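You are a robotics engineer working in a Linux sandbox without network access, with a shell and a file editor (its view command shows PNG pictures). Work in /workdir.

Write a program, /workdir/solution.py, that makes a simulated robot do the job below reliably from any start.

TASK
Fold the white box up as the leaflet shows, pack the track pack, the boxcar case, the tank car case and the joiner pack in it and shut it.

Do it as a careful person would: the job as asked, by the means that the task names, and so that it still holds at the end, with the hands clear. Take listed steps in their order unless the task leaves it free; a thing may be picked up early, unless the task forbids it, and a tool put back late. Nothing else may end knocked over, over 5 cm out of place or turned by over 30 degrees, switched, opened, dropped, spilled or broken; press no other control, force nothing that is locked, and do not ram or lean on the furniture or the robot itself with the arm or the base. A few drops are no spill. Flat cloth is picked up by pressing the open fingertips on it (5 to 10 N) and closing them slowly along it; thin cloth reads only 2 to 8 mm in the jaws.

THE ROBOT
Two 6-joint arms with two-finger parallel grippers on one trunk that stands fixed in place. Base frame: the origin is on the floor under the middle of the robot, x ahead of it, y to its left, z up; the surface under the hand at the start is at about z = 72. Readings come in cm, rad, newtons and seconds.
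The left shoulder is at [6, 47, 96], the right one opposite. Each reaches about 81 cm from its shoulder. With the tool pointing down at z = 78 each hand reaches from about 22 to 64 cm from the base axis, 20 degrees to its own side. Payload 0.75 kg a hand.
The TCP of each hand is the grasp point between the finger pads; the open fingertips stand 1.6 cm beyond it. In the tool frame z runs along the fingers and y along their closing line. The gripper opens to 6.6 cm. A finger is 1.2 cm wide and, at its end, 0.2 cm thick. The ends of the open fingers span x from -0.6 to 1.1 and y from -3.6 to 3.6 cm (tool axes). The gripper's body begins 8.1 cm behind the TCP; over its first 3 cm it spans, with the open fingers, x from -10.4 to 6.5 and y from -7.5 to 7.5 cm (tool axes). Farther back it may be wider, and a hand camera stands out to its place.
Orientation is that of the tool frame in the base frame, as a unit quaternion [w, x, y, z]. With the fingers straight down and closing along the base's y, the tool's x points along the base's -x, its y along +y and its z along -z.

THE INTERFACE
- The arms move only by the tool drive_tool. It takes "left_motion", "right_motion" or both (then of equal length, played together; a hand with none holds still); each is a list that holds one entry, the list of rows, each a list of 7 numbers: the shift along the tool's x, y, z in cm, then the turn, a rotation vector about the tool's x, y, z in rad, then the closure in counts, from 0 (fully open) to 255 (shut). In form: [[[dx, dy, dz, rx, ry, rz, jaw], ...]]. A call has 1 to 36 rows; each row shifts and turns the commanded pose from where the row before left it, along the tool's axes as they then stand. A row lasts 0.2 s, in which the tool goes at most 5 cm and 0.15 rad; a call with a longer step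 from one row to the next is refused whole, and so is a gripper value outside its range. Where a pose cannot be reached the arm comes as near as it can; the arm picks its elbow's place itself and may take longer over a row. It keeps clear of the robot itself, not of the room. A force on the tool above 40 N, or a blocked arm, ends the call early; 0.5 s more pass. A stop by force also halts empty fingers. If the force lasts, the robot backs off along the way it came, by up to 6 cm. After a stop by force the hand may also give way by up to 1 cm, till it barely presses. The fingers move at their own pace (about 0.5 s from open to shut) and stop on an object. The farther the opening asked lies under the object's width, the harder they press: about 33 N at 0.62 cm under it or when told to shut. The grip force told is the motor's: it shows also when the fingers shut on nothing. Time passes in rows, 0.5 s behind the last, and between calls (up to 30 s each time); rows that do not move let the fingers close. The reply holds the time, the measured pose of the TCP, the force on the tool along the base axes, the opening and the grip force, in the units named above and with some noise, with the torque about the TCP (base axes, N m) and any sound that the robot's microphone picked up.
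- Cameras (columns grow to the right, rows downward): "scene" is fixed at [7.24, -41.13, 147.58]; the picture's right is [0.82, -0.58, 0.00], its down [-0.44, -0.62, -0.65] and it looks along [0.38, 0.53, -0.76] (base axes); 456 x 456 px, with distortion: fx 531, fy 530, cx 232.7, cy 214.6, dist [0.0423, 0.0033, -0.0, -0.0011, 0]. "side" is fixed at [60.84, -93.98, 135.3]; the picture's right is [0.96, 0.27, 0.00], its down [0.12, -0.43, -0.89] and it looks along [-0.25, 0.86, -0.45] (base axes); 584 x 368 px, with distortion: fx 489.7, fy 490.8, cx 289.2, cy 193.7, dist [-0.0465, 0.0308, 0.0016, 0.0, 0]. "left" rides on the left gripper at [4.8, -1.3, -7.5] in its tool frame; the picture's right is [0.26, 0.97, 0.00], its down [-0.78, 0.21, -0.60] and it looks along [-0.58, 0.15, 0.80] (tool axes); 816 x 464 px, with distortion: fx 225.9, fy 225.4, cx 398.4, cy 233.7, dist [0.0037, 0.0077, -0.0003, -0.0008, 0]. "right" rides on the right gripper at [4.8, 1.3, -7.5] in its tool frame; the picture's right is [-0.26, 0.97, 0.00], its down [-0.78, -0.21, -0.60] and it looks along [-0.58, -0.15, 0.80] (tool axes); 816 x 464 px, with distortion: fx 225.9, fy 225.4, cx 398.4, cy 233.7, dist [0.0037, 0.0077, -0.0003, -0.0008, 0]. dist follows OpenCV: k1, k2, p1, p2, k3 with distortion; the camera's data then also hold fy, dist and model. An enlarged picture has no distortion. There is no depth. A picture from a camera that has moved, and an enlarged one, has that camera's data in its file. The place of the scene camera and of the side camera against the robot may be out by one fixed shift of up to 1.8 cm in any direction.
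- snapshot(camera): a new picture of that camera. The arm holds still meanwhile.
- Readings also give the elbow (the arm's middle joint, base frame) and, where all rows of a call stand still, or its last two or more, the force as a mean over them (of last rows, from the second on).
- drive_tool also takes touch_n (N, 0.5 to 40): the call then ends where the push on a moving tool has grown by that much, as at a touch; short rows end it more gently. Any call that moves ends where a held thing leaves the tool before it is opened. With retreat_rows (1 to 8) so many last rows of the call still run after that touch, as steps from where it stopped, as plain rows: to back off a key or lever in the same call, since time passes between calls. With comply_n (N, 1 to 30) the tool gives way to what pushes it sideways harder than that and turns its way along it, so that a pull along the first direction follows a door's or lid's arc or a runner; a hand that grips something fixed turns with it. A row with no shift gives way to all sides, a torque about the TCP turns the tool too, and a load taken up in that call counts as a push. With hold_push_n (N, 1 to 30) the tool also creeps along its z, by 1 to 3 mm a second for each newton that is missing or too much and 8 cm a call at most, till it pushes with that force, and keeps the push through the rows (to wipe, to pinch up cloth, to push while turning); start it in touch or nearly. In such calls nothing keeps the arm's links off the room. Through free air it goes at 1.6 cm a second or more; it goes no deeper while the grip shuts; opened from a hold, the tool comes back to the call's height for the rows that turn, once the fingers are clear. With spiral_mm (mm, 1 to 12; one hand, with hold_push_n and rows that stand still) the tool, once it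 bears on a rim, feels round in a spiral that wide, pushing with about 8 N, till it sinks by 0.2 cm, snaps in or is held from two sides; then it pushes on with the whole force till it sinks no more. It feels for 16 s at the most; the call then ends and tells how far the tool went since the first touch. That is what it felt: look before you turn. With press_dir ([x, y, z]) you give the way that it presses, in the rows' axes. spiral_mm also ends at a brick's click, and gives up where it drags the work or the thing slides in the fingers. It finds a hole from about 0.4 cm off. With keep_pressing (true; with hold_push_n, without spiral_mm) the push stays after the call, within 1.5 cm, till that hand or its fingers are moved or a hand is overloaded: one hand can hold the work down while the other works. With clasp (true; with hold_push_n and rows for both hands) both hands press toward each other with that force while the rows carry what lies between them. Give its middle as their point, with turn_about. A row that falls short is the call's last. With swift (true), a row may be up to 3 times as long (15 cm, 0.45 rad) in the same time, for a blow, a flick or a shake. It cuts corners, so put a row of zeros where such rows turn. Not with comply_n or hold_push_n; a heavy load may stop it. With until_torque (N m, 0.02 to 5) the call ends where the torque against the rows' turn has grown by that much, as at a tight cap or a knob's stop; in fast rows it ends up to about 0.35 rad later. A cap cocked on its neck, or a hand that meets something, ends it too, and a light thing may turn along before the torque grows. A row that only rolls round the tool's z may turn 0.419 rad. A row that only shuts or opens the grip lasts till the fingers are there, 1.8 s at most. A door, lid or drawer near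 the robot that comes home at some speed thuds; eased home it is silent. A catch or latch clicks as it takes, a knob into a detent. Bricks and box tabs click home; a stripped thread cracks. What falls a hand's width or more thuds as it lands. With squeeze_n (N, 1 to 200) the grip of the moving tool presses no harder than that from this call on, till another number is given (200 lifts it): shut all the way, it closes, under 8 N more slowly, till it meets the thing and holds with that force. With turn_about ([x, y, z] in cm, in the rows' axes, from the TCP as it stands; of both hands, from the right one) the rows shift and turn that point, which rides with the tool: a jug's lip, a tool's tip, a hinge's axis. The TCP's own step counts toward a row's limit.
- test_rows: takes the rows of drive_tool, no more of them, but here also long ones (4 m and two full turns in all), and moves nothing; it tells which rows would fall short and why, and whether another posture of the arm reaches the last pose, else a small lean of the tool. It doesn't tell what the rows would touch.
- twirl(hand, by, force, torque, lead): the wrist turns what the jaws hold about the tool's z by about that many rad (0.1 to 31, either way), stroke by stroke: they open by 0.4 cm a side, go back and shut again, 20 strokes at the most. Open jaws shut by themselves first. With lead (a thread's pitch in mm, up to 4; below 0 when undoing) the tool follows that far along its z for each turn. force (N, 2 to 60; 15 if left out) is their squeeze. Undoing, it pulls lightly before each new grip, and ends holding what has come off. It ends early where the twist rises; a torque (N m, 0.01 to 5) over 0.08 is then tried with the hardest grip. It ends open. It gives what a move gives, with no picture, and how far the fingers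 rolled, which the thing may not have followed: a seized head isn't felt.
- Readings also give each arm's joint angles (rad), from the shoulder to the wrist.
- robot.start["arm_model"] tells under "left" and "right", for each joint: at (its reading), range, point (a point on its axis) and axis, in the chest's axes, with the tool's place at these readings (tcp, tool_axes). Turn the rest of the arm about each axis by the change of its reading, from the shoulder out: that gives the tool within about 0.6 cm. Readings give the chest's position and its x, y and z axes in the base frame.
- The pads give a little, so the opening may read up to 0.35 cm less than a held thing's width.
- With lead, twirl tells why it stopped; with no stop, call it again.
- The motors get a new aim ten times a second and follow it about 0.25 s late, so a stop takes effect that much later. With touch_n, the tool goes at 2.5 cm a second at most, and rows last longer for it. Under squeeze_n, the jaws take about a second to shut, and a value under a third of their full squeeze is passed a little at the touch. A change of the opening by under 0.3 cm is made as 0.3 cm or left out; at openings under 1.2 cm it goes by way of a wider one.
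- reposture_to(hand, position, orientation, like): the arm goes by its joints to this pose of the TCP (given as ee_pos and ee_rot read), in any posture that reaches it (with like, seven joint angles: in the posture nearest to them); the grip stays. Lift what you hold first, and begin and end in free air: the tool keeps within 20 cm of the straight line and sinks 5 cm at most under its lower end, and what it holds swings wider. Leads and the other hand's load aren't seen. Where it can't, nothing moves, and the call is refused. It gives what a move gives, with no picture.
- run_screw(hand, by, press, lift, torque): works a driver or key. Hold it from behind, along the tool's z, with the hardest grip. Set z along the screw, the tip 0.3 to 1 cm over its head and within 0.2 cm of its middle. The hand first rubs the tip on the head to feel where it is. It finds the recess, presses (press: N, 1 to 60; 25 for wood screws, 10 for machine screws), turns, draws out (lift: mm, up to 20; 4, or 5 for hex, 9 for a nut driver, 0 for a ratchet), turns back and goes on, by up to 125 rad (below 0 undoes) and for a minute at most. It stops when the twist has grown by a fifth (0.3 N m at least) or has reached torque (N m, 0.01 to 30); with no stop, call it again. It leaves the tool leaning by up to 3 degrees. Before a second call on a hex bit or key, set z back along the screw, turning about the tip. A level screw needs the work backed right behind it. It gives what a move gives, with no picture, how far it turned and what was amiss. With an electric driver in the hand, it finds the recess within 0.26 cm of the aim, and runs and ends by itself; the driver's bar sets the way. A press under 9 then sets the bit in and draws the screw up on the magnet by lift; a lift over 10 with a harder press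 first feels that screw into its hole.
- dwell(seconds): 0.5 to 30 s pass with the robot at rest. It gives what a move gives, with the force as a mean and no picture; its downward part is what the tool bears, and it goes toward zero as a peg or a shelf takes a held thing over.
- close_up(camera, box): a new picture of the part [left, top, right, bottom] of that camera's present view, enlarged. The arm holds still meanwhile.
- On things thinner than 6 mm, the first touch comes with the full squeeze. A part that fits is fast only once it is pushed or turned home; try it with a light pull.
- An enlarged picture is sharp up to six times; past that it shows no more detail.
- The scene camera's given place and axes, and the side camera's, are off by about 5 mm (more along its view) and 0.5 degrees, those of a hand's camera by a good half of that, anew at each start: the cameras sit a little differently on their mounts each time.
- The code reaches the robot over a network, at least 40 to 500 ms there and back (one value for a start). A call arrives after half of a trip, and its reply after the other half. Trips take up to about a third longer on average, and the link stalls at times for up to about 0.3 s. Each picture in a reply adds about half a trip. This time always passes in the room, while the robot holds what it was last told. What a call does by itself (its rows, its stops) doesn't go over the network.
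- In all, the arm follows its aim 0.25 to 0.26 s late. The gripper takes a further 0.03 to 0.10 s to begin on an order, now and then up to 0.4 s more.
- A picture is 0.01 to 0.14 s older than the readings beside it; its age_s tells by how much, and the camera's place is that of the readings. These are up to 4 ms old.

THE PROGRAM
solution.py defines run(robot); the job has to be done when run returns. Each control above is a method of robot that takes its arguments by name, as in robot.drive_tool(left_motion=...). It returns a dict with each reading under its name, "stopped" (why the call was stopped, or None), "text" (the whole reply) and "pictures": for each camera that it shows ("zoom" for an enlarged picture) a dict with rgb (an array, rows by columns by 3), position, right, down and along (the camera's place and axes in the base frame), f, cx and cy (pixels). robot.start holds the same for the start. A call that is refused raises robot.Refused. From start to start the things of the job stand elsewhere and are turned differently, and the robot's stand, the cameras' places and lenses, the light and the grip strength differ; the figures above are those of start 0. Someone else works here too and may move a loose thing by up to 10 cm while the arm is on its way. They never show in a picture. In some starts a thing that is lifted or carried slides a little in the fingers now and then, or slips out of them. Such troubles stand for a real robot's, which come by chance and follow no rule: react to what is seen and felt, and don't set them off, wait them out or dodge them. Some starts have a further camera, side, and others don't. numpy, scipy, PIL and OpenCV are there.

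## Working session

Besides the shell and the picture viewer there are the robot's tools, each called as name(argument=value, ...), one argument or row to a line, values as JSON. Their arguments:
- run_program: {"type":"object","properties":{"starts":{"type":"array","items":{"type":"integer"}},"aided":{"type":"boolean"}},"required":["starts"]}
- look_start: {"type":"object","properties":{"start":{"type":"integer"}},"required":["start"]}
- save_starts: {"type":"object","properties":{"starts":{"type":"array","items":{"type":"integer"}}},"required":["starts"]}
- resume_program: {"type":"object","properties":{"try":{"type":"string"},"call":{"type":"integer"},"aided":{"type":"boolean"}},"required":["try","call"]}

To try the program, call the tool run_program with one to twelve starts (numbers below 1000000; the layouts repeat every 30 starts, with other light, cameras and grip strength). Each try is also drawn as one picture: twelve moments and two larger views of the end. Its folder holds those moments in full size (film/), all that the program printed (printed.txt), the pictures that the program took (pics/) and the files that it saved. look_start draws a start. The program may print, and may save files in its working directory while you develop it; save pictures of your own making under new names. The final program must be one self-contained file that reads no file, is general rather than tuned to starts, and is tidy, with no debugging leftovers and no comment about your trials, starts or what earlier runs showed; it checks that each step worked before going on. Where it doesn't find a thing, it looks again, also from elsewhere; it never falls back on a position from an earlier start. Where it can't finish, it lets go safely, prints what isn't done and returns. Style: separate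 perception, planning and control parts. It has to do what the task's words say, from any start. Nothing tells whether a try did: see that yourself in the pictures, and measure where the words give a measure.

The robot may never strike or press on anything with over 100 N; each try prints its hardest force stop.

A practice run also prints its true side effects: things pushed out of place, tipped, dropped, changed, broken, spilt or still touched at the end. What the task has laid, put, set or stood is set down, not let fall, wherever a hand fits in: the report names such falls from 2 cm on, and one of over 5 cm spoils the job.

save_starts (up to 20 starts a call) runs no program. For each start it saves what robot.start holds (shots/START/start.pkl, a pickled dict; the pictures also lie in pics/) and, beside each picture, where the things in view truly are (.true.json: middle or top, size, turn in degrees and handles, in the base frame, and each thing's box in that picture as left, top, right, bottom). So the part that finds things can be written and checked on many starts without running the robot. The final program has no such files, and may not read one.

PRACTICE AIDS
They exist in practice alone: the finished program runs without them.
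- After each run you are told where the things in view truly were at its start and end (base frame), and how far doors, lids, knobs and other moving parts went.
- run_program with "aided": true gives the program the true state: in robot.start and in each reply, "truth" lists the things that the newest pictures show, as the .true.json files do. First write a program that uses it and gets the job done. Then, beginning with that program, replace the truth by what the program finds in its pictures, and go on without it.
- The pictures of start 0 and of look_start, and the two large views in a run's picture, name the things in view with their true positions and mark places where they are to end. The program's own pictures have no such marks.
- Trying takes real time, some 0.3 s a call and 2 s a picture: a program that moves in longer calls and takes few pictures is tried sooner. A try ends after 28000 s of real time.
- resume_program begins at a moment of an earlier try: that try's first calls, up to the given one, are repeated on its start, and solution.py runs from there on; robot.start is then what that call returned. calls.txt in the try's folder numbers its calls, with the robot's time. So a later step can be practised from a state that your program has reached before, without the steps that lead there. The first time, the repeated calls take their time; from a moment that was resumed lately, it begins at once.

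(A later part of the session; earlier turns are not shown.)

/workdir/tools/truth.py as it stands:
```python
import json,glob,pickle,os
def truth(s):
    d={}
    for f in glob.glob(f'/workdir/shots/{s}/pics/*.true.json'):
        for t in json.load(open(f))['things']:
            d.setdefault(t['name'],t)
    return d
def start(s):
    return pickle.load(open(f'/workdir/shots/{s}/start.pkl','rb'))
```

```bash
cd /workdir && cat dev/f/b_perception.py | head -c 29000
```

```text
# ======================================================================================================================
# Perception
# ======================================================================================================================

FINGER = np.array([(0.9, 0, 0), (-0.2, 0, 0), (0.9, 0.25, 0), (-0.2, 0.25, 0), (2.6, 0.2, -7.2), (-2.4, 0.2, -7.2),
                   (-3, 0.2, -9.5), (2.8, 3.0, -6.0), (1.8, 6, -7.2), (-2.6, 8, -9)])
PLACE = ('x', 'y', 'yaw')
FLAPS = {name: (-45 if 'ear' in name else -3, 120) for name in PANELS if name not in ('floor', 'wall top', 'inner wall')}


class Eye:
    """A hand camera, and what it has taught about its arm.

    The values: six joint offsets, the shift (3) and lean (2) of the arm's base, the shift (3) and turn (3) of the camera.
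    """

    SPREAD = np.r_[np.radians([2, 2, 2, 3, 3, 3]), [0.2] * 3, np.radians([0.3] * 2), [0.3] * 3, np.radians([0.4] * 3)]

    def __init__(self, nominal, picture, p, R):
        position, axes = self.told(picture)
        self.nominal, self.mount = nominal, (R.T @ (position - p), R.T @ axes)
        self.grey = np.full(3, 128.0)
        self.learn(0 * self.SPREAD)

    def learn(self, values):
        self.values, self.kin = values, self.nominal.skewed(values[:6], values[6:9], values[9:11])
        self.seat = self.mount[0] + values[11:14], rotation(values[14:]) @ self.mount[1]

    @staticmethod
    def told(picture):
        axes = np.stack([picture['right'], picture['down'], picture['along']], 1)
        return picture['position'] - TABLE, Rotation.from_matrix(axes).as_matrix()

    def joints(self, picture):
        """The joint angles at which a picture was taken."""
        position, axes = self.told(picture)
        R = axes @ self.mount[1].T
        return self.nominal.inverse(position - R @ self.mount[0], R)

    def camera(self, q):
        p, R = self.kin.forward(q)
        return p + R @ self.seat[0], R @ self.seat[1]


class View:
    """One picture of a hand camera: its log brightness, its warmth of colour and where the fingers hide it."""

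    def __init__(self, picture, eye, width):
        self.eye, self.q = eye, eye.joints(picture)
        self.lens = {key: value for key, value in picture.items() if key != 'rgb'}
        rgb = cv2.GaussianBlur(picture['rgb'].astype(np.float32), (0, 0), 0.8)
        self.rgb, self.light = rgb.round().astype(np.uint8), np.log(rgb.mean(2) + 5)
        self.warmth = cv2.GaussianBlur(np.log((rgb[..., 0] + 15) / (rgb[..., 2] + 15)), (0, 0), 1.0)
        hidden = np.zeros(self.light.shape, np.uint8)
        for side in (1, -1):
            pixels = self.project((FINGER + [0, width / 2, 0]) * [1, side, 1], eye.seat)
            cv2.fillConvexPoly(hidden, cv2.convexHull(pixels.clip(-3000, 3000).astype(np.int32)), 1)
        self.fingers = cv2.dilate(hidden, np.ones((13, 13), np.uint8)) > 0
        self.free = ~self.fingers & (cv2.erode(self.light, np.ones((3, 3), np.uint8)) > np.log(50))
        self.free[[0, -1]] = self.free[:, [0, -1]] = False
        self.shake = np.zeros(6)

    def broad(self):
        return cv2.GaussianBlur(self.light, (0, 0), 2.0)

    def camera(self, shake=None):
        (position, axes), shake = self.eye.camera(self.q), self.shake if shake is None else shake
        return position + shake[:3], rotation(shake[3:]) @ axes

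    def project(self, points, camera):
        d, lens = (points - camera[0]) @ camera[1], self.lens
        depth = np.maximum(d[..., 2], 0.01)
        x, y = np.clip(d[..., 0] / depth, -9, 9), np.clip(d[..., 1] / depth, -9, 9)
        k1, k2, p1, p2, k3 = lens.get('dist', np.zeros(5))
        r2 = np.minimum(x * x + y * y, 6)
        gain = 1 + r2 * (k1 + r2 * (k2 + r2 * k3))
        return np.stack([lens['cx'] + lens['f'] * (x * gain + 2 * p1 * x * y + p2 * (r2 + 2 * x * x)),
                         lens['cy'] + lens.get('fy', lens['f']) * (y * gain + p1 * (r2 + 2 * y * y) + 2 * p2 * x * y)], -1)

    @staticmethod
    def pick(image, pixels):
        """The image's values at the nearest pixels."""
        height, width = image.shape[:2]
        return image[(pixels[..., 1] + 0.5).clip(0, height - 1).astype(int), (pixels[..., 0] + 0.5).clip(0, width - 1).astype(int)]

    @staticmethod
    def blend(image, pixels):
        """The image's values between pixels, for a two-dimensional array of them."""
        if not pixels.size:
            return np.zeros(pixels.shape[:2])
        return cv2.remap(image, pixels.astype(np.float32), None, cv2.INTER_LINEAR, borderMode=cv2.BORDER_REPLICATE)


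def border_samples(spacing=0.6):
    """Points along every panel's border: the panel's number, the point and the way out of the panel."""
    samples = []
    for number, (_, _, _, outline) in enumerate(PANELS.values()):
        corners = np.c_[outline, np.zeros(len(outline))]
        sense = np.sign(np.cross(corners, np.roll(corners, -1, 0))[:, 2].sum())
        for a, b in zip(corners, np.roll(corners, -1, 0)):
            count = int(np.linalg.norm(b - a) / spacing)
            samples += [(number, a + (b - a) * (i + 0.5) / count, sense * cross(unit(b - a), Z)) for i in range(count)]
    return [np.array(column) for column in zip(*samples)]


def panel_map():
    """The flat blank as a raster of panel numbers, 20 cells to the cm, with its origin in the middle."""
    cells = np.full((1600, 1600), 255, np.uint8)
    for number, (_, _, _, outline) in enumerate(PANELS.values()):
        cv2.fillPoly(cells, [np.round(np.array(outline) * 20 + 800).astype(np.int32)], number)
    return cells


BORDER_PANEL, BORDER_POINT, BORDER_OUT = border_samples()
PANEL_MAP = panel_map()
RIM = View.pick(PANEL_MAP, (BORDER_POINT + 0.9 * BORDER_OUT)[:, :2] * 20 + 800) == 255


def frames(box):
    return [np.array(column) for column in zip(*map(box.frame, PANELS))]


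def cast(box, origin, points):
    """For each panel and each ray from `origin` through a point: how far beyond that point they meet, or inf."""
    R, t = frames(box)
    start, end = np.einsum('ki,kij->kj', origin - t, R)[:, None], (points - t[:, None]) @ R
    share = start[..., 2] / (start[..., 2] - end[..., 2] + 1e-9)
    met = View.pick(PANEL_MAP, (start + share[..., None] * (end - start))[..., :2] * 20 + 800)
    hit = (met == np.arange(len(PANELS))[:, None]) & (share > 0)
    return np.where(hit, (share - 1) * np.linalg.norm(points - origin, axis=1), np.inf)


def border(box, local=BORDER_POINT, panel=BORDER_PANEL):
    R, t = frames(box)
    return t[panel] + np.einsum('nij,nj->ni', R[panel], local)


def family(names):
    """Which points of the border belong to these panels or to those that hang on them."""
    members = set(names)
    for name, (parent, *_) in PANELS.items():
        members |= {name} if parent in members else set()
    return np.array([name in members for name in PANELS])[BORDER_PANEL]


def buried(box):
    """Which points of the border lie inside the doubled front wall or under the shut lid."""
    names = [name for name in ('right front ear', 'left front ear') if min(box[name], box['wall top']) > 60]
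    if box['back wall'] + box['lid'] > 170:
        names += ['right back ear', 'left back ear', 'right lid wing', 'left lid wing', 'lid flap']
    return family(names)


class Edges:
    """The points of the box's borders that should show as edges in a view.

    A cut edge that is turned to the camera shows as a thin brown line (`cut`). Other edges show as steps: `sign` is 1
    where the card should be lighter than what lies beyond it, -1 where darker and 0 where that is open. Hollow creases
    show too softly to be of use. Distances across an edge count in grains: a pixel from afar, a millimetre from near.
    """

    def __init__(self, box, view, anywhere=False):
        camera, (R, t) = view.camera(), frames(box)
        face = np.sign(((camera[0] - t) * R[..., 2]).sum(1))
        normals, out = R[..., 2] * face[:, None], np.einsum('nij,nj->ni', R[BORDER_PANEL], BORDER_OUT)
        normal, sight = normals[BORDER_PANEL], camera[0] - border(box)
        distance = np.linalg.norm(sight, axis=1)
        sight, along = sight / distance[:, None], np.cross(out, normal)
        facing, cut = (normal * sight).sum(1), RIM & ((out * sight).sum(1) > 0.3) & (np.abs(normal[:, 2]) < 0.9)
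        local = BORDER_POINT + HALF_CARD * (np.where(RIM, 0.6 * ~cut, 1) * face[BORDER_PANEL])[:, None] * Z
        local += HALF_CARD * ~RIM[:, None] * BORDER_OUT
        points, outward = border(box, local), np.cross(sight, along)
        outward *= np.sign((outward * out).sum(1, keepdims=True)) / np.linalg.norm(outward, axis=1, keepdims=True)
        shown = (anywhere | view.pick(view.free, view.project(points, camera))) & ~buried(box)
        index = np.flatnonzero(shown & ((facing > 0.12) | cut))
        behind = cast(box, camera[0], (points + 0.3 * outward)[index])
        beyond, gap = normals[behind.argmin(0)], behind.min(0, initial=np.inf)
        hollow = (gap < 1.5) & ((beyond * out[index]).sum(1) < 0.5)
        keep = (cast(box, camera[0], (points - 0.1 * outward)[index]).min(0, initial=np.inf) > -0.5) & (gap > -0.5)
        keep &= cut[index] | np.isinf(gap) | ~hollow & ((normal[index] * beyond).sum(1) < cosd(30))
        step = (normal[index, 2] - np.where(np.isinf(gap), 0.1, beyond[:, 2]))[keep]
        self.view, self.index, self.sign = view, index[keep], np.sign(step) * (np.abs(step) > 0.45)
        self.local, self.out, self.cut, points = (a[self.index] for a in (local, outward, cut, points))
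        self.pixels = view.project(points, camera)
        self.along = view.project(points + 0.2 * along[self.index], camera) - self.pixels
        length = np.linalg.norm(self.along, axis=1) + 1e-9
        across = self.along[:, ::-1] * [1, -1] / length[:, None]
        ahead = ((view.project(points + 0.05 * self.out, camera) - self.pixels) * across).sum(1)
        self.across, self.weight = across * np.where(ahead < 0, -1, 1)[:, None], np.minimum(0.75 * length, 1)
        self.grain = np.hypot(0.8, 0.07 * view.lens['f'] / distance[self.index])

    def points(self, box):
        return border(box, self.local, BORDER_PANEL[self.index])

    def strength(self, offsets):
        """How much like its edge the picture looks at these offsets (half a grain apart) from each point."""
        lines = self.pixels[:, None] + offsets[:, None] * (self.across * self.grain[:, None])[:, None]
        light, warmth = (sum(self.view.blend(image, lines + k * self.along[:, None]) for k in (-1, 0, 1)) / 3
                         for image in (self.view.light, self.view.warmth))
        free, pale = self.view.pick(self.view.free, lines), light - 1.5 * warmth
        drop = (light + 0.5 * warmth)[:, 2:-6] - (light + 0.5 * warmth)[:, 6:-2]
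        step = np.where(self.sign[:, None] == 0, 0.6 * np.abs(drop), self.sign[:, None] * drop)
        line = np.minimum(pale[:, :-8], pale[:, 8:]) - pale[:, 4:-4]
        return np.where(self.cut[:, None], 1.5 * line.clip(0) + 0.3 * np.abs(drop), step) * (free[:, 2:-6] & free[:, 6:-2])

    def match(self, reach):
        """Looks up to `reach` grains to either side of each point for the edge."""
        offsets = np.arange(-reach - 3, reach + 3.1, 0.5)
        strength, offsets = self.strength(offsets), offsets[4:-4]
        peaks = (strength[:, 1:-1] >= strength[:, :-2]) & (strength[:, 1:-1] > strength[:, 2:])
        merit = np.minimum(strength[:, 1:-1], 0.3) * peaks / (1 + (offsets[1:-1] / reach) ** 2)
        rows, best = np.arange(len(strength)), merit.argmax(1) + 1
        a, b, c = (strength[rows, best + k] for k in (-1, 0, 1))
        self.merit, self.offset = merit.max(1), offsets[best] + 0.25 * (a - c) / np.minimum(a - 2 * b + c, -1e-6)
        self.found = self.merit > 0.05
        self.agreeing = self.found & (np.abs(self.offset) < 1.6)
        return self

    def offsets(self, box, camera):
        """By how many grains the points move across their edges with another box or camera."""
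        return ((self.view.project(self.points(box), camera) - self.pixels) * self.across).sum(1) / self.grain

    def errors(self, box, camera):
        return ((self.offsets(box, camera) - self.offset) * np.sqrt(self.weight))[self.found]

    def support(self):
        return (self.weight * (np.minimum(self.merit / 0.12, 1) - 0.4)).sum()

    def convincing(self):
        return self.agreeing.sum() > 25 and self.agreeing.mean() > 0.55


def descend(errors, start, prior, spread, scale, rounds=3):
    """Robust least squares: makes the errors (pixels) small, with the values held to `prior` by their `spread`."""
    x = np.array(start, float)
    e = errors(x)
    J = np.stack([(errors(x + d) - e) * 1000 for d in np.diag(spread) / 1000], 1)
    away = begin = (x - prior) / spread
    for _ in range(2 * rounds):
        weights = 0.3 / (1 + ((e + J @ (away - begin)) / scale) ** 2)
        away = np.linalg.solve(J.T * weights @ J + np.eye(len(x)), J.T * weights @ (J @ begin - e))
    return prior + away * spread


def flat_outline():
    return BORDER_POINT[RIM][::2], BORDER_OUT[RIM][::2]


def placed(points, places):
    """Points of the box's frame at each of many places."""
    c, s = cosd(places[:, 2:]), sind(places[:, 2:])
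    return np.stack([places[:, :1] + c * points[:, 0] - s * points[:, 1], places[:, 1:2] + s * points[:, 0] + c * points[:, 1],
                     points[:, 2] + 0 * c], -1).astype(np.float32)


def contrast(view, image, inner, outer, places, height=0.0):
    """For each place, by how much the image is higher at the inner points than at the outer ones (1 each at most).

    Round the top of a thing with a height, an outer point is taken at its foot wherever its side shows.
    """
    camera, image = [part.astype(np.float32) for part in view.camera()], np.where(view.free, image, np.nan)

    def scores(some):
        inside, outside = placed(inner, some), placed(outer, some)
        if height:
            outside[..., 2] -= height * (((outside - inside) * (camera[0] - outside)).sum(-1) > 0)
        a, b = (view.pick(image, view.project(points, camera)) for points in (inside, outside))
        return np.nansum(np.clip(a - b, -1, 1), 1)

    return piecewise(scores, places)


def around(place, span, size):
    return place + grid(*(np.arange(-a, a + b / 2, b) for a, b in zip(span, size)))


def align(box, view):
    """The edges that match once the view has been shifted and turned to fit the box."""
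    for reach in (12, 9, 6, 4, 3, 3):
        edges = Edges(box, view).match(reach)
        view.shake = descend(lambda x: edges.errors(box, view.camera(x)), view.shake, np.zeros(6),
                             np.r_[1, 1, 1, 0.06, 0.06, 0.06], reach / 4)
    edges = Edges(box, view).match(3)
    view.shake = np.zeros(6)
    return edges


def find_blank(views):
    """The flat blank's rough place, and its edges as matched in each view."""
    axes = np.arange(22, 64, 1.5), np.arange(-10, 52, 1.5), np.arange(-60, 61, 4.0)
    places, (points, out) = grid(*axes), flat_outline()
    scores = [contrast(view, view.broad() / 0.3, points - out, points + out, places) for view in views]
    cubes = [score.reshape([len(axis) for axis in axes]) for score in scores]
    best = places[sum(ndimage.maximum_filter(cube, (7, 7, 5)) + ndimage.maximum_filter(cube, 3) for cube in cubes).argmax()]
    near = (np.abs(places - best) <= [7.5, 7.5, 12]).all(1)
    return Box(*best), [align(Box(*places[near][score[near].argmax()]), view) for view, score in zip(views, scores)]


def relocate(box, views, loose):
    """The box at the place, anywhere near its last one, where its settled panels stand out best from the table."""
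    places, scores = around(box.place, (13.5, 13.5, 45), (1.5, 1.5, 5)), 0
    for view in views:
        edges = Edges(box, view, anywhere=True)
        use = (edges.sign > 0) & ~family(loose)[edges.index]
        points, out = box.local(edges.points(box))[use][::2], (edges.out @ box.R)[use][::2]
        scores = scores + contrast(view, view.broad() / 0.3, points - 1.2 * out, points + 1.2 * out, places)
    return box.moved(places[scores.argmax()])


def locate(box, views, loose):
    """The box at the place, close to its last one, that fits the edges of its settled panels best."""
    changes, offsets = around(0, (2.4, 2.4, 7), (0.2, 0.2, 0.7)).astype(np.float32), np.arange(-42, 42.1, 0.5)
    scores = -1.5 * np.linalg.norm(changes * [1, 1, 0.3], axis=1)
    for view in views:
        edges = Edges(box, view)
        use = np.flatnonzero(~family(loose)[edges.index])
        if len(use):
            slopes = [edges.offsets(box.moved(box.place + 0.1 * d), view.camera()) * 10 for d in np.eye(3)]
            merit = ndimage.uniform_filter1d(ndimage.maximum_filter1d((edges.strength(offsets) / 0.15).clip(0, 1), 5), 3)
            merit = (merit - merit.mean(1, keepdims=True)) * edges.weight[:, None]
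            for k in use:
                scores += merit[k].take((changes @ [2 * slope[k] for slope in slopes] + 80.5).astype(int), mode='clip')
    return box.moved(box.place + changes[scores.argmax()])


def refine(box, views, spreads, reaches):
    """Fits the box's place and some creases (a dict of name to leeway) to the edges near where they are expected."""
    keys = [*PLACE, *spreads]
    spread = np.r_[0.5, 0.5, 2, list(spreads.values()), np.tile([0.0015] * 3, len(views))]
    x = prior = np.r_[[box[key] for key in keys], np.zeros(3 * len(views))]

    def errors(x):
        shape, shakes = box.but(dict(zip(keys, x))), x[len(keys):].reshape(-1, 3)
        return np.concatenate([m.errors(shape, m.view.camera(np.r_[0, 0, 0, shake])) for m, shake in zip(matches, shakes)])

    for reach in reaches:
        matches = [Edges(box, view).match(reach) for view in views]
        x = descend(errors, x, prior, spread, reach / 4)
        box = box.but(dict(zip(keys, x)))
    return box


def support(box, views, reach):
    return sum(Edges(box, view).match(reach).support() for view in views)


def scan(box, views, ranges):
    """The box with these creases at the angles, within their ranges, that the views bear out best."""
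    size, reach = (3.0, 2.5) if len(ranges) == 1 else (5.0, 6)
    tries = grid(*(np.arange(low, high + 1, size) for low, high in ranges.values()))
    scores, shapes = np.array([support(box.but(dict(zip(ranges, angles))), views, reach) for angles in tries]), []
    for _ in range(3):
        best = tries[scores.argmax()]
        scores[np.abs(tries - best).max(1) < 1.5 * size] = -np.inf
        shapes.append(refine(box.but(dict(zip(ranges, best))), views, dict.fromkeys(ranges, 6), (reach + 1, 3)))
    return max(shapes, key=lambda shape: support(shape, views, 2))


class Evidence:
    """How far some views bear out a box."""

    def __init__(self, box, views):
        matches = [Edges(box, view).match(2) for view in views]
        self.index, weight, sign, cut, out, self.agreeing = (
            np.concatenate([getattr(edges, key) for edges in matches])
            for key in ('index', 'weight', 'sign', 'cut', 'out', 'agreeing'))
        self.weight = weight * np.where(cut | (sign > 0), 1, 0.3)
        self.direction = np.abs(out @ box.R[:, :2]).argmax(1)

    def tally(self, part):
        return self.weight[part] @ self.agreeing[part], self.weight[part].sum()

    def of(self, name):
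        """How much is found of the borders that move with a crease, and how much of them is expected to show."""
        return self.tally(family([name])[self.index])

    def confirms(self, name):
        found, expected = self.of(name)
        return found > 0.4 * expected + 1.5

    def denies(self, name):
        found, expected = self.of(name)
        return found < 0.35 * expected - 2

    def share(self):
        """The share of the expected edges that are found: along u or along v, whichever is less."""
        return min((found + 1) / (expected + 4) for found, expected in (self.tally(self.direction == k) for k in (0, 1)))


def track(box, views, groups, wide=False):
    """Finds the box again. Each of the groups is a dict of creases that may have moved, with their ranges.

    Any other panel that is not where it was is looked for as well.
    """
    loose = [name for ranges in groups for name in ranges]
    if wide:
        box = relocate(box, views, loose)
    box = locate(box, views, loose)
    for ranges in groups + groups[:-1]:
        box = scan(box, views, ranges)
    leeway = {**{name: 2 for name in FLAPS if abs(box[name]) > 5}, **dict.fromkeys(loose, 6)}
    box = refine(box, views, leeway, (4, 3))
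    evidence = Evidence(box, views)
    for name in filter(evidence.denies, FLAPS):
        shape = scan(box, views, {name: FLAPS[name]})
        if Evidence(shape, views).confirms(name) and support(shape, views, 2) > support(box, views, 2) + 6:
            box = shape
    return refine(box, views, leeway, (2,))


def likeness(box, view):
    """The share of the box's edges that one view shows where they are expected, give or take a few millimetres."""
    fit = refine(box, [view], {}, (6, 3))
    return Evidence(fit, [view]).share() * (np.abs((fit.place - box.place) * [1, 1, 0.3]).max() < 0.7)


def calibrate(box, matches, eyes, scales):
    """Fits the flat blank's place and both eyes' values to the matched edges."""
    def adopt(x):
        for eye, values in zip(eyes, np.split(x[3:], len(eyes))):
            eye.learn(values)
        return Box(*x[:3])

    def errors(x):
        blank = adopt(x)
        return np.concatenate([edges.errors(blank, edges.view.camera()) for edges in matches])

    x = np.r_[box.place, np.ravel([eye.values for eye in eyes])]
    for scale in scales:
        x = descend(errors, x, np.r_[box.place, 0 * x[3:]], np.r_[10, 10, 20, np.tile(Eye.SPREAD, len(eyes))], scale)
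    return adopt(x)


def balance(eye, box, views):
    """Learns the table's colour in this eye, from around the flat blank."""
    points, out = flat_outline()
    ring, colours = placed(points + 2 * out, box.place[None])[0], []
    for view in views:
        if view.eye is eye:
            pixels = view.project(ring, view.camera())
            colours.append(view.pick(view.rgb, pixels)[view.pick(view.free, pixels)])
    eye.grey = np.median(np.concatenate(colours), 0)


def top_view(view, image, cells):
    """The image at these points of the room, nan where they are hidden or seen too flatly."""
    camera = view.camera()
    pixels = view.project(cells, camera)
    seen = view.pick(view.free, pixels) & (np.linalg.norm(cells - camera[0], axis=-1) < 3 * camera[0][2])
    return np.where(seen, view.pick(image, pixels), np.nan)


def consensus(maps):
    """The mean of what several views tell, and near zero where few of them do."""
    return np.nansum(maps, 0) / (np.isfinite(maps).sum(0) + 1)


class Slab:
    """A block that lies flat: its length, width and height, its colour (hue, leeway, strength) and where it rests."""

    def __init__(self, size, colour=None, place=(0, 0, 0), base=0.0, clearness=0.0):
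        self.size, self.colour, self.clearness = np.array(size, float), colour, clearness
        self.place, self.base, self.top = np.array(place, float), base, base + size[2]

    def at(self, place, base, clearness=0.0):
        return Slab(self.size, self.colour, place, base, clearness)

    def outside(self, points):
        """How far points lie outside the block, seen from above."""
        return (np.abs(Box(*self.place).local(points)[..., :2]) - self.size[:2] / 2).max(-1)

    def rim(self, grown=0.0):
        """Points round the top's border, moved outward by `grown`, in the block's own frame."""
        a, b = self.size[:2] / 2
        along, across = (np.linspace(-1, 1, int(4 * n) if n < 6 else 24) * (n - 0.3) for n in (a, b))
        return np.r_[grid(along, [-b - grown, b + grown], [self.top]), grid([-a - grown, a + grown], across, [self.top])]

    def outline(self):
        return placed(self.rim(), self.place[None])[0]

    def tint(self, view):
        """How much each pixel of a view has the block's colour."""
        hue, leeway, strength = self.colour
        red, green, blue = np.moveaxis(np.minimum(view.rgb / view.eye.grey, 245 / view.eye.grey.max()), 2, 0)
        colour = (red - (green + blue) / 2 + 0.866j * (green - blue)) * np.exp(-1j * np.radians(hue))
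        gate = np.clip(3 - 3 * np.abs(np.angle(colour, deg=True)) / leeway, 0, 1)
        return (np.clip(1.5 * np.abs(colour) / strength - 0.5, 0, 1) * gate).astype(np.float32)

    def find(self, views, base, near=None):
        """The block where the views show it, resting at height `base`, with how clearly they do (0 to 1)."""
        slab, tints = self.at(self.place, base), [self.tint(view) for view in views]
        if near is None:
            xs, ys = np.arange(12, 80, 0.5), np.arange(-50, 60, 0.5)
            cells = grid(xs, ys, [slab.top]).reshape(len(xs), len(ys), 3)
            mass = consensus([top_view(view, tint, cells) for view, tint in zip(views, tints)])
            near = cells.reshape(-1, 3)[ndimage.gaussian_filter(mass, self.size[0] / 2).argmax()] * [1, 1, 0]

        def scores(places, band):
            inner, outer = slab.rim(-band), slab.rim(band)
            each = [contrast(view, tint, inner, outer, places, self.size[2]) for view, tint in zip(views, tints)]
            return np.array(each) / len(inner)

        coarse = self.size[0] / 25 + 0.2
        places = around(near, (6 * coarse, 6 * coarse, 90), (coarse, coarse, 7.5))
        places = around(places[scores(places, coarse).sum(0).argmax()], (coarse, coarse, 6), (0.1, 0.1, 1))
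        each = scores(places, 0.2)
        total = each.sum(0)
        best = total >= total.max() - 0.01 * abs(total.max())
        return self.at(places[best].mean(0), base, each[:, total.argmax()].max())


PACKS = {'track pack': Slab((11.5, 3.2, 1.8), (54, 17, 0.55)),
         'boxcar case': Slab((7.8, 3.8, 2.1), (2, 21, 0.35)),
         'tank car case': Slab((7.8, 3.8, 2.1), (130, 65, 0.15)),
         'joiner pack': Slab((5.2, 3.6, 2.0), (220, 45, 0.25))}
BOARD = Slab((28.0, 15.0, 0.6), (30, 13, 0.4))


def find_pack(name, views, rests, near=None):
    """A pack on whichever of `rests` it lies, or else on the table."""
    place = PACKS[name].find(views, 0.3, near).place
    base = max([0] + [rest.top for rest in rests if rest.outside(place * [1, 1, 0]) < 0])
    return PACKS[name].find(views, base, place)


def find_leaflet(views, box):
    """The middle and the yaw of the leaflet's foot, which lies beyond the blank."""
    foot = grid([0], np.linspace(-21, 21, 29), [0])
    place, span, size = np.array([box['x'] + 28, 20, 0]), (18, 34, 24), (1, 2, 3)
    for band in (1.2, 0.8):
        places = around(place, span, size)
        scores = sum(contrast(view, view.broad() / 0.25, foot + band * (0.3 * X + Z), foot - band * X, places) for view in views)
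        place, span, size = places[scores.argmax()], size, (0.25, 0.5, 0.5)
    return place


def find_table(views, box):
    """The x of the table's near edge and the y of the wall at its left end."""
    xs, ys = np.arange(8, 60, 0.25), np.arange(-20, 100, 0.5)
    cells = grid(xs, ys, [0]).reshape(len(xs), len(ys), 3)
    card = ndimage.binary_dilation(View.pick(PANEL_MAP, box.local(cells)[..., :2] * 20 + 800) < 255, iterations=6)
    light, warmth = (np.where(card, np.nan, [top_view(view, getattr(view, name), cells) for view in views])
                     for name in ('light', 'warmth'))
    step = np.abs(light[:, 3:] - light[:, :-3]) + 2 * np.abs(warmth[:, 3:] - warmth[:, :-3])
    across = consensus(np.minimum(step, 0.1))[:, ys < 60].mean(1)
    across -= ndimage.median_filter(across, 17)
    edge = xs[np.argmax(across * (xs[:-3] < box['x']))] + 0.4
    groove = np.minimum(light[..., 8:], light[..., :-8]) - light[..., 4:-4]
    along = consensus(np.clip(groove, -0.1, 0.1))[xs > edge].mean(0)
    return edge, ys[4:-4][np.argmax(along * (ys[4:-4] > box['y'] + 25))]
```

```bash
cd /workdir && cat dev/f/b_perception.py | tail -c +29001; cat dev/hook.py; cat tools/data.py; cat tools/ed.py; ls tools; ls runs* | tail -30
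```

```text
import pickle, time
np.set_printoptions(precision=2,suppress=True,linewidth=200)
LOG=[]; TRUTH={}; SEEN={}
def note(r):
    SEEN.clear(); SEEN.update({t['name'].replace('white box ',''):t for t in r.get('truth') or []}); TRUTH.update(SEEN)
_call=Rig.call
def logged(self,name,**k):
    r=_call(self,name,**k); note(r)
    LOG.append(dict(name=name,args=k,reply={a:b for a,b in r.items() if a!='pictures'},pics={c:{**{a:b for a,b in p.items() if a!='rgb'},'png':cv2.imencode('.jpg',p['rgb'],[1,97,cv2.IMWRITE_JPEG_SAMPLING_FACTOR,cv2.IMWRITE_JPEG_SAMPLING_FACTOR_444])[1]} for c,p in r.get('pictures',{}).items()},tag=TAG[0]))
    return r
TAG=[None]
Rig.call=logged
def save(robot,**more):
    st=dict(robot.start); st['pictures']={c:{a:b for a,b in p.items() if a!='rgb'} for c,p in st.get('pictures',{}).items()}
    pickle.dump(dict(start=st,log=LOG,**more),open('log.pkl','wb'))
def true_box():
    t=TRUTH['white box']; return Box(*t['centre'][:2],t['yaw'],{k:v['now'] for k,v in TRUTH.items() if 'now' in v})
"""offline access to logged runs"""
import pickle,glob,cv2,numpy as np,time
def library(extra=()):
    ns={}
    src="\n".join(open(f).read() for f in sorted(glob.glob("/workdir/dev/f/[a-z]_*.py"))+list(extra)); f="/tmp/lib%d.py"%len(extra); open(f,"w").write(src); exec(compile(src,f,"exec"),ns); return ns
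def load(run):
    d=pickle.load(open(f'/workdir/runs/{run}/log.pkl','rb')); return d
def picture(p): return {**p,'rgb':cv2.imdecode(p['png'],1)}
class Fake:
    Refused=Exception
    def __init__(s,start): s.start=start
def sheet(ims,out='/workdir/pics/t.png',cols=3,w=600):
    ims=[cv2.resize(i,(w,int(i.shape[0]*w/i.shape[1])),interpolation=cv2.INTER_AREA) for i in ims]; h=max(i.shape[0] for i in ims)
    W=np.zeros((h*((len(ims)+cols-1)//cols),w*cols,3),np.uint8)
    for k,i in enumerate(ims): W[k//cols*h:k//cols*h+i.shape[0],k%cols*w:(k%cols+1)*w]=i if i.ndim==3 else i[...,None]
    cv2.imwrite(out,W[...,::-1])
np.set_printoptions(precision=2,suppress=True,linewidth=200)
A,B,C,D,E=['/workdir/dev/f/'+x for x in 'a_geometry.py b_perception.py c_planning.py d_control.py e_job.py'.split()]
def sub(f,a,b,n=1):
    s=open(f).read(); assert s.count(a)>=1,(f,a); open(f,'w').write(s.replace(a,b) if n==0 else s.replace(a,b,n))
ang.py
app.py
catches.py
creep.py
data.py
dump.py
ed.py
ev.py
ev2.py
gape.py
kick.py
last.sh
lay.py
lay2.py
lay3.py
lay4.py
lay5.py
lifts.py
mock.py
mont.py
obs.py
packev.py
packs.py
ptrace.py
rd.py
rtrace.py
shots.py
sim.py
simpack.py
smoke.py
surv.py
top.py
trace.py
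truth.py
064_start46
064_start51
064_start59
065_start14
065_start17
065_start22
065_start29
065_start8
066_start63
066_start65
066_start68
066_start71
066_start72
066_start74
066_start76
066_start77
066_start82
066_start86
066_start88
066_start89
067_start20
067_start21
067_start24
067_start26
067_start71
067_start74
067_start76
067_start77
067_start82
067_start89
```

```bash
cd /workdir && cat tools/packev.py; echo ----; cat tools/simpack.py; echo ----; cat tools/sim.py; echo ---; cat tools/mock.py; grep -h "spot" runs/067_*/diag.txt | wc -l; grep -h "spot" runs/066_*/diag.txt | wc -l
```

```text
"""single-view pack finding against the truth"""
import sys; sys.path.insert(0,'/workdir/tools')
from dump import *
H=float(sys.argv[1]); _c=L['contrast']; L['contrast']=lambda v,i,a,b,p,h=0.0:_c(v,i,a,b,p,h*H)
rows=[]; rng=np.random.default_rng(0)
for run in sys.argv[2:]:
    d=load(run); rig=arms_of(d); S=[s for s in d['states'] if s['step'] in('stow','pack the box')]
    if not S: continue
    t,c=S[0]['gauge']; end=[s['n'] for s in d['states'] if s['step'].startswith('shut')][0]; w={}
    cal=lambda x,y,yaw: np.r_[Box(*c).at(*Box(*t).local(np.array([x,y,0.])))[:2],yaw+c[2]-t[2]]
    for i,l in enumerate(d['log'][:end]):
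        if 't' in l['reply']: last=l['reply']
        if i<S[0]['n']-6 or l['name']!='snapshot': continue
        h=l['args']['camera']; a=getattr(rig,h); v=View(picture(l['pics'][h]),a.eye,last[h+'_grip_width'])
        for T in l['reply']['truth']:
            if T['name'] not in PACKS: continue
            p=cal(*T['centre'][:2],T['yaw']); base=0.6 if T['foot_top_z'][0]>72.4 else FLOOR
            cam=v.camera()[0]; r=np.linalg.norm(cam-p*[1,1,0])
            if r>38 or not v.pick(v.free,v.project(PACKS[T['name']].at(p,base).outline(),v.camera())).mean()>0.7: continue
            near=p+rng.normal(size=3)*[0.5,0.5,10]; f=PACKS[T['name']].find([v],base,near); g=PACKS[T['name']].tipped().find([v],base,near)
            e=f.place-p; e[2]=(e[2]+90)%180-90; e[:2]=np.abs(turn(Z,p[2])[:2,:2].T@e[:2])
            rows.append((list(PACKS).index(T['name']),base,r,cam[2]/r,f.clearness,g.clearness,*np.abs(e)))
R=np.array(rows); np.save('/tmp/pe%s.npy'%H,R)
for base in 0.6,FLOOR:
  for k,name in enumerate(PACKS):
    r=R[(R[:,0]==k)&(R[:,1]==base)]; ok=r[r[:,4]>0.3]
    if len(ok): print(base,name[:5],len(r),len(ok),'clear',np.percentile(r[:,4],[10,50]),'tipped',((r[:,5]>1.3*r[:,4])&(r[:,5]>0.3)).sum(),'ratio',np.percentile(ok[:,5]/ok[:,4],[50,95]),'err50',np.median(ok[:,6:],0),'90',np.percentile(ok[:,6:],90,0),'max',ok[:,6:].max(0))
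----
"""mock from the packing on (true calibration)"""
import sys; sys.argv,args=sys.argv[:1],sys.argv[1:]
src=open('/workdir/tools/sim.py').read().split("if __name__==")[0]; exec(compile(src,'sim','exec'))
V='-v' in args
for n in map(int,[a for a in args if a!='-v']):
    m=Sim(n); j=Dry(m); t0=time.time(); print('LAYOUT',n,flush=True)
    for a in j.arms: a.eye.learn(m.eyes[a.name].values); a.eye.grey=np.full(3,150.); a.sync(); j.samples[a]=a.look()
    j.room=copy.deepcopy(m.room); j.lookouts={a:Lookouts(a,j.room) for a in j.arms}; j.views=[1]
    box=m.box.but({**{k:90 for k in PANELS if 'side' in k or 'ear' in k or k in('front wall','wall top','inner wall')},'right lid wing':99,'left lid wing':99,'lid flap':50})
    j.box=m.box=box.moved(j.room.site(box,[j.ways.scoops(),*j.ways.loading()],j.ways.movers(box),(setattr(j,'box',box.moved((35,30,0))),[j.grasps(k) for k in PACKS])[1])).but({'back wall':37,'lid':8})
    if V: print('   box',j.box.place)
    try: print(j.achieve('fill',j.fill),'shut %.1f'%j.room.standing([j.ways.shuts()],j.box),j.box.place.round(),{k[0][:2]+k[1][:3]:v for k,v in j.tries.items()},'robot %.0f cpu %.0f'%(m.r['t'],time.time()-t0),flush=True)
    except SystemExit: sheet(m.shots)
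    except Exception: traceback.print_exc(limit=-1)
----
"""rendering dry run: perfect (skewed) arms, the box follows the program's belief with noise"""
import sys,os,traceback; sys.path.insert(0,'/workdir/tools'); sys.path.insert(0,'/workdir/dev')
from data import *
from truth import start
from scipy.spatial import ConvexHull
L=library(); globals().update(L)
ROOMS=pickle.load(open('/workdir/dev/rooms.pkl','rb'))
L['FRICTION'][:]=0
Arm.aim=lambda self,q,F: self.nominal.forward(q)
Arm.bear=lambda *a:None
class Refused(Exception): pass
COL={'joiner pack':(50,90,190),'tank car case':(50,150,70),'boxcar case':(190,50,45),'track pack':(230,200,40),'board':(200,150,100)}
def hulls(w):
    jaw=JAW+[0,w/2,0]; inner=jaw*[1,0,1]+[0,w/2,0]
    a=np.r_[jaw,inner]; return [ConvexHull(x).equations for x in (a,a*[1,-1,1],BODY[:10],BODY[10:])]
def surface(box):
    pts=[]
    for name,(_,_,_,o) in PANELS.items():
        pts.append(np.array([box.on(name,*p) for p in CELLS[name]]))
    return np.concatenate(pts+[border(box)])
CELLS={}
for k,name in enumerate(PANELS):
    g=grid(np.arange(-15,15,1.0),np.arange(-20,35,1.0)); CELLS[name]=g[View.pick(PANEL_MAP,g*20+800)==k]
    if not len(CELLS[name]): CELLS[name]=np.array([PANELS[name][1]])
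class Sim:
    Refused=Refused
    def __init__(s,n):
        s.rng=np.random.default_rng(n); s.start=start(n%30); r=ROOMS[n%30]; leaf=r['leaf'].copy()
        if n%30 in(12,17): leaf=np.array([r['box'][0]+25,25,0])
        edge=r['edge'] if 37<leaf[0]-r['edge']<45 else leaf[0]-41
        s.room=Room(edge,r['wall'] if r['wall']>60 else 75,leaf); s.room.slabs={'board':BOARD.at(r['board'],0),**{k:PACKS[k].at(p,0.6) for k,p in r['packs'].items()}}
        s.box=Box(*r['box']); s.r={k:v for k,v in s.start.items() if k not in('pictures','arm_model')}; s.r['text']=''; s.r['stopped']=None
        s.eyes={a.name:a.eye for a in Rig(Fake(s.start)).arms}; s.q={a.name:a.joints() for a in Rig(Fake(s.start)).arms}
        for e in s.eyes.values(): e.learn(s.rng.normal(size=17)*Eye.SPREAD*0.5)
        s.held={}; s.calls=s.pics=0; s.travelling=False; s.tag=''; s.warned=set(); s.worst={}; s.shots=[]
    def warn(s,kind,msg):
        if (s.tag,kind) not in s.warned or (kind in('hands','room','box') and msg[1]<s.worst[s.tag,kind]-0.5): s.warned.add((s.tag,kind)); s.worst[s.tag,kind]=msg[1]; print('   !!',s.tag,kind,*msg)
    def links(s,h):
        p,R,pts,_=s.eyes[h].kin.chain(s.q[h]); t=np.linspace(0,1,8)[:,None]
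        return np.r_[pts[1]+(pts[2]-pts[1])*t,pts[2]+(pts[3]-pts[2])*t,pts[3]+(p-12*R[:,2]-pts[3])*t], p+hand_points(s.r[h+'_grip_width'])@R.T
    def put(s,h,p,R):
        e=s.eyes[h]; q=e.nominal.inverse(p-TABLE+1.6*R[:,2],R)
        if e.nominal.margin(q)<-0.05: s.warn('reach',(h,p)); return
        s.q[h]=q; s.r[h+'_ee_pos']=list(p); s.r[h+'_ee_rot']=list(np.roll(Rotation.from_matrix(R).as_quat(),1))
    def check(s,h):
        links,hand=s.links(h); o='left' if h=='right' else 'right'; l2,h2=s.links(o)
        g=s.room.gaps(hand,list(PACKS)+['board'] if not s.travelling else list(s.held.get(h,[])[:1])).min()
        if g<0.1: s.warn('room',(h,round(g,1),hand[0].round()))
        g=s.room.gaps(links,s.room.slabs).min()
        if g<3: s.warn('links-room',(h,round(g,1)))
        d=np.linalg.norm(links[:,None]-l2,axis=2).min()
        if d<9: s.warn('links',(h,round(d,1)))
        p,R=s.eyes[h].kin.forward(s.q[h]); H=hulls(s.r[h+'_grip_width'])
        loc=(h2-p)@R; d=min((loc@E[:,:3].T+E[:,3]).max(1).min() for E in H)
        if d<0.15: s.warn('hands',(h,round(d,1),s.travelling,s.job.box.local(p).round(),R[:,0].round(1)))
        if s.travelling:
            loc=(s.surf-p)@R; d=min((loc@E[:,:3].T+E[:,3]).max(1).min() for E in H)
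            if d<0.3: s.warn('box',(h,round(d,1),p.round()))
    def drive_tool(s,**k):
        s.calls+=1; n=max(len(k.get(h+'_motion',[[]])[0]) for h in('left','right')); assert 1<=n<=36
        if s.travelling: s.surf=surface(s.job.box)
        for i in range(n):
          for h in('left','right'):
            if h+'_motion' not in k: continue
            row=k[h+'_motion'][0][i]
            if np.linalg.norm(row[:3])>5 or (np.linalg.norm(row[3:6])>0.15): raise Refused('step %s'%row)
            p=np.array(s.r[h+'_ee_pos']); R=Rotation.from_quat(np.roll(s.r[h+'_ee_rot'],-1)).as_matrix()
            s.put(h,p+R@row[:3],R@rotation(row[3:6])); w=6.59*(1-row[6]/255); p,R=s.eyes[h].kin.forward(s.q[h])
            if h in s.held:
                name,width,dp,dR=s.held[h]; c=p+R@dp; s.room.slabs[name]=PACKS[name].at(np.r_[c[:2],heading((R@dR)[:,0])],c[2])
                if w>width+0.2:
                    del s.held[h]
                    s.inbox=getattr(s,'inbox',{}); s.inbox.pop(name,0)
                    if np.abs(s.box.local(c)[:2]).max()<9: base=0.16; s.inbox[name]=s.box.local(c),heading((R@dR)[:,0])-s.box['yaw']
                    else: base=0.6*(s.room.slabs['board'].outside(c)<0)
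                    if abs(c[2]-base)>0.4: s.warn('drop',(name,c))
                    s.room.slabs[name]=PACKS[name].at(s.room.slabs[name].place,base)
                else: w=width
            else:
                for name in PACKS:
                    place,base=s.room.slabs[name].place,s.room.slabs[name].base
                    if abs(w-1)<0.05 and np.linalg.norm(p-np.r_[place[:2],s.room.slabs[name].top])<1.6 and p[2]<s.room.slabs[name].top+0.4: s.room.slabs[name]=PACKS[name].at(np.r_[p[:2],place[2]],base); continue
                    if np.linalg.norm(p-np.r_[place[:2],base+0.8])<0.8:
                        width=np.abs(R[:,1]@turn(Z,place[2]))[:2]@PACKS[name].size[:2]; width=min(PACKS[name].size[:2],key=lambda a:abs(a-width))
                        if w<width: s.held[h]=name,width,(np.r_[place[:2],base]-p)@R,R.T@turn(Z,place[2]); w=width
            s.r[h+'_grip_width']=round(w,2)
            if i%2==0: s.check(h)
        s.r['t']+=0.8+0.2*n
        return dict(s.r)
    def reposture_to(s,hand,position,orientation,**k):
        s.put(hand,np.array(position),Rotation.from_quat(np.roll(orientation,-1)).as_matrix()); return dict(s.r)
    def dwell(s,seconds): s.r['t']+=seconds; s.calls+=1; return dict(s.r)
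    def snapshot(s,camera):
        s.pics+=1; s.r['t']+=0.4; e=s.eyes[camera]; pic=dict(s.start['pictures'][camera]); pos,ax=e.camera(s.q[camera])
        u,v=np.meshgrid(np.arange(816.),np.arange(464.)); x,y=(u-pic['cx'])/pic['f'],(v-pic['cy'])/pic['fy']; pic['dist']=np.zeros(5)
        rays=(np.stack([x,y,0*x+1],-1)@ax.T).astype(np.float32); t=np.where(rays[...,2]<-0.01,-pos[2]/np.minimum(rays[...,2],-0.01),1e4); g=pos+t[...,None]*rays
        img=np.where((g[...,0]>s.room.edge)&(g[...,1]<s.room.wall)&(t<1e4),150.,np.where(np.abs(g[...,1]-s.room.wall)<0.7,100,np.where(g[...,1]>s.room.wall,160,110)))[...,None]*np.array([1,1,1.]); depth=t+0.05
        def poly(pts,col):
            d=(pts-pos)@ax; out=[]
            for a,b in zip(d,np.roll(d,-1,0)):
                if a[2]>0.5: out.append(a)
                if (a[2]>0.5)!=(b[2]>0.5): out.append(a+(b-a)*(0.5-a[2])/(b[2]-a[2]))
            if len(out)<3: return
            d=np.array(out); px=np.c_[pic['cx']+pic['f']*d[:,0]/d[:,2],pic['cy']+pic['fy']*d[:,1]/d[:,2]]
            m=np.zeros((464*2,816*2),np.uint8); cv2.fillPoly(m,[np.round((px*2+0.5)*16).astype(np.int32)],255,shift=4); m=cv2.resize(m,(816,464),interpolation=cv2.INTER_AREA); i=np.nonzero(m)
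            n=unit(np.cross(pts-pts[0],np.roll(pts,-1,0)-pts[0]).sum(0)); n*=np.sign(n@(pos-pts[0])); tt=((pts[0]-pos)@n)/np.minimum(rays[i]@n,-1e-4)
            ok=tt<depth[i]+0.02; i=tuple(a[ok] for a in i); a=m[i][:,None]/255; a=np.where(np.abs(img[i]-np.array(col)*(0.68+0.32*max(n[2],-0.5))).max(1,keepdims=True)<3,1,a)
            img[i]=img[i]*(1-a)+a*np.array(col)*(0.68+0.32*max(n[2],-0.5)+0.03*n[0]); depth[i]=np.where(a[:,0]>0.5,tt[ok],depth[i])
        for name,(_,_,_,o) in PANELS.items(): poly(np.array([s.box.on(name,*p) for p in o]),(235,230,220))
        for name,(_,_,_,o) in PANELS.items():
            for a,b in zip(o,o[1:]+o[:1]):
                k=np.linalg.norm(BORDER_POINT[:,:2]-(np.array(a)+b)/2,axis=1)+9*(BORDER_PANEL!=list(PANELS).index(name))
                if RIM[k.argmin()] and abs(s.box.frame(name)[0][2,2])<0.95: poly(np.array([s.box.on(name,*a,-0.08),s.box.on(name,*b,-0.08),s.box.on(name,*b,0.08),s.box.on(name,*a,0.08)]),(130,95,60))
        lf=s.room.leaflet; poly(np.array([lf.at(0,-21,0),lf.at(0,21,0),lf.at(13,21,26),lf.at(13,-21,26)]),(300,300,300))
        for name,sl in s.room.slabs.items():
            place,base=sl.place,sl.base
            a,b,c=PACKS.get(name,BOARD).size; B=Box(*place); cs=[(a/2,b/2),(-a/2,b/2),(-a/2,-b/2),(a/2,-b/2)]
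            for c0,c1 in zip(cs,cs[1:]+cs[:1]): poly(np.array([B.at(*c0,base),B.at(*c1,base),B.at(*c1,base+c),B.at(*c0,base+c)]),COL[name])
            poly(np.array([B.at(*p,base+c) for p in cs]),COL[name])
        p,R=e.kin.forward(s.q[camera])
        for side in(1,-1):
            d=(p+((FINGER+[0,s.r[camera+'_grip_width']/2,0])*[1,side,1])@R.T-pos)@ax; d[:,2]=np.maximum(d[:,2],0.01)
            cv2.fillConvexPoly(img,cv2.convexHull(np.c_[pic['cx']+pic['f']*(d[:,0]/d[:,2]).clip(-9,9),pic['cy']+pic['fy']*(d[:,1]/d[:,2]).clip(-9,9)].astype(np.int32)),(25,25,25))
        pic['rgb']=(img+s.rng.normal(size=(464,816,1))*2).clip(0,255).astype(np.uint8); p,R=e.nominal.forward(s.q[camera]); A=R@e.mount[1]
        pic.update(position=p+R@e.mount[0]+TABLE,right=A[:,0],down=A[:,1],along=A[:,2]); s.shots=s.shots[-5:]+[pic['rgb']]
        return dict(pictures={camera:pic},text='',stopped=None)
class Dry(Job):
    def __init__(s,m): super().__init__(m); s.m=m; m.job=s
    def follow(s):
        m=s.m; b=s.box
        m.box=b.but({**{k:b[k]+m.rng.normal()*d for k,d in zip(PLACE,(0.3,0.3,1))},**{k:b[k]+m.rng.normal()*1.5 for k in s.names}})
        for name,(c,yaw) in getattr(m,'inbox',{}).items(): m.room.slabs[name]=PACKS[name].at(np.r_[m.box.at(*c)[:2],yaw+m.box['yaw']],0.16)
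    def observe(s,arm):
        s.names=[n for g in s.doubts for n in g]; s.follow(); t0=time.time(); n0=s.m.pics
        try: super().observe(arm)
        finally:
            d={k:round(s.box[k]-s.m.box[k],1) for k in[*PLACE,*s.names]}
            if V or max(map(abs,d.values()))>2 or s.m.pics-n0>2: print('   obs',s.m.tag,arm.name,s.m.pics-n0,'%.1fs'%(time.time()-t0),s.box.place.round(1),{k:float(v) for k,v in d.items()})
    def travel(s,arm,goal):
        s.m.travelling=True
        try: super().travel(arm,goal)
        finally: s.m.travelling=False
    def map_room(s,views):
        super().map_room(views); r,t=s.room,s.m.room
        if abs(r.edge-t.edge)>1 or abs(r.wall-t.wall)>2 or np.abs(r.leaflet.place-t.leaflet.place).max()>3: print('   room',len(views),r.edge,t.edge,r.wall,t.wall,r.leaflet.place,t.leaflet.place)
    def abut(s,way):
        super().abut(way); r=s.m.room; r.slabs={k:v.at(v.place+0.9*way.distance*way.inward,v.base) for k,v in r.slabs.items()}
    def lift_edge(s,way): super().lift_edge(way); return True
    def latch(s,way,box): s.rig.clicks=2; super().latch(way,box)
    def carry(s,way,end):
        s.m.tag='carry '+way.name
        if V or end.base!=FLOOR: print('   carry' if end.base==FLOOR else '   RELAY',way.name[:5],way.arm.name,way.lean,way.roll,round(way.limit,1),*((round(s.room.fitness(way,s.box),1),way.spot) if end.base==FLOOR else (way.pack.place.round(),end.place.round(),end.base)))
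        super().carry(way,end)
    def rock(s,*a): r=super().rock(*a); return r+8*(r>78)
    def shift(s,place):
        if V: print('   shift',s.box.place.round(1),place)
        super().shift(place)
def wrap(name):
    f=getattr(Job,name)
    def g(s,*a):
        s.m.tag=name+str(a[0] if a else ''); t0,c0=s.m.r['t'],time.time()
        try: return f(s,*a)
        except Trouble: 
            if V: traceback.print_exc(limit=-2)
            s.m.fails=getattr(s.m,'fails',0)+1
            if s.m.fails>2: traceback.print_exc(limit=-2); raise SystemExit
            raise
        finally:
            if V: print(s.m.tag,'robot %.0f cpu %.0f'%(s.m.r['t']-t0,time.time()-c0),s.box and s.box.place.round(1),flush=True)
    setattr(Dry,name,g)
for name in 'survey make_room raise_flap fold_ears fold_front raise_back fill shut'.split(): wrap(name)
if __name__=='__main__':
    V='-v' in sys.argv
    for n in map(int,[a for a in sys.argv[1:] if a!='-v']):
        m=Sim(n); t0=time.time(); print('LAYOUT',n,flush=True)
        try: print('undone',Dry(m).work(),'robot %.0f calls %d pics %d cpu %.0f'%(m.r['t'],m.calls,m.pics,time.time()-t0),flush=True)
        except SystemExit: sheet(m.shots)
        except Exception: traceback.print_exc(limit=-4); sheet(m.shots) if m.shots else 0
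---
"""dry run of solution.py: perfect arms, constant truth"""
import sys,runpy,copy,numpy as np,os
sys.path.insert(0,'/workdir/tools')
from truth import start,truth
from scipy.spatial.transform import Rotation as Ro
ns={}; exec(open('/workdir/dev/k3.py').read(),ns)
class Refused(Exception): pass
class Mock:
    Refused=Refused
    def __init__(s,n,over=None):
        s.start=start(n); s.T=list(truth(n).values())
        for t in s.T:
            t.update((over or {}).get(t['name'].replace('white box ',''),{}))
        for k,v in (over or {}).items():
            if 'now' in v and not any(t['name']=='white box '+k for t in s.T): s.T.append(dict(name='white box '+k,**v))
        s.start['truth']=s.T; s.r={k:v for k,v in s.start.items() if k not in('pictures','arm_model')}; s.r['text']=''
        s.K={h:ns['Kinematics'](s.start['arm_model'][h],np.array([0,0,96.])) for h in('left','right')}
    def put(s,h,p,R):
        q=s.K[h].inverse(p+1.6*R[:,2],R)
        if q is None: print('MOCK: out of reach',h,p); return
        s.r[h+'_ee_pos']=list(p); s.r[h+'_ee_rot']=list(np.roll(Ro.from_matrix(R).as_quat(),1)); s.r[h+'_joint angles']=[q[0],q[1],0,*q[2:]]
    def drive_tool(s,**k):
        for h in('left','right'):
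            for row in k.get(h+'_motion',[[]])[0]:
                if np.linalg.norm(row[:3])>5 or (np.linalg.norm(row[3:6])>0.15): raise Refused('step %s'%row)
                p=np.array(s.r[h+'_ee_pos']); R=Ro.from_quat(np.roll(s.r[h+'_ee_rot'],-1)).as_matrix()
                s.put(h,p+R@row[:3],R@Ro.from_rotvec(row[3:6]).as_matrix()); s.r[h+'_grip_width']=round(6.59*(1-row[6]/255),2)
        s.r['t']+=0.5+0.2*max(len(k.get(h+'_motion',[[]])[0]) for h in('left','right'))
        return dict(s.r)
    def reposture_to(s,hand,position,orientation,**k):
        s.put(hand,np.array(position),Ro.from_quat(np.roll(orientation,-1)).as_matrix()); return dict(s.r)
    def test_rows(s,**k): return dict(text='')
    def dwell(s,seconds): s.r['t']+=seconds; return dict(s.r)
    def snapshot(s,camera): return dict(pictures={camera:s.start['pictures'][camera]},truth=s.T,text='',stopped=None)
    def close_up(s,camera,box): return dict(pictures={'zoom':s.start['pictures'][camera]},truth=s.T,text='',stopped=None)
if __name__=='__main__':
    os.makedirs('/tmp/mock',exist_ok=True); os.chdir('/tmp/mock')
    m=Mock(int(sys.argv[1]),eval(sys.argv[2]) if len(sys.argv)>2 else None); runpy.run_path('/workdir/solution.py')['run'](m); print('mock time',m.r['t'])
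163
272
```

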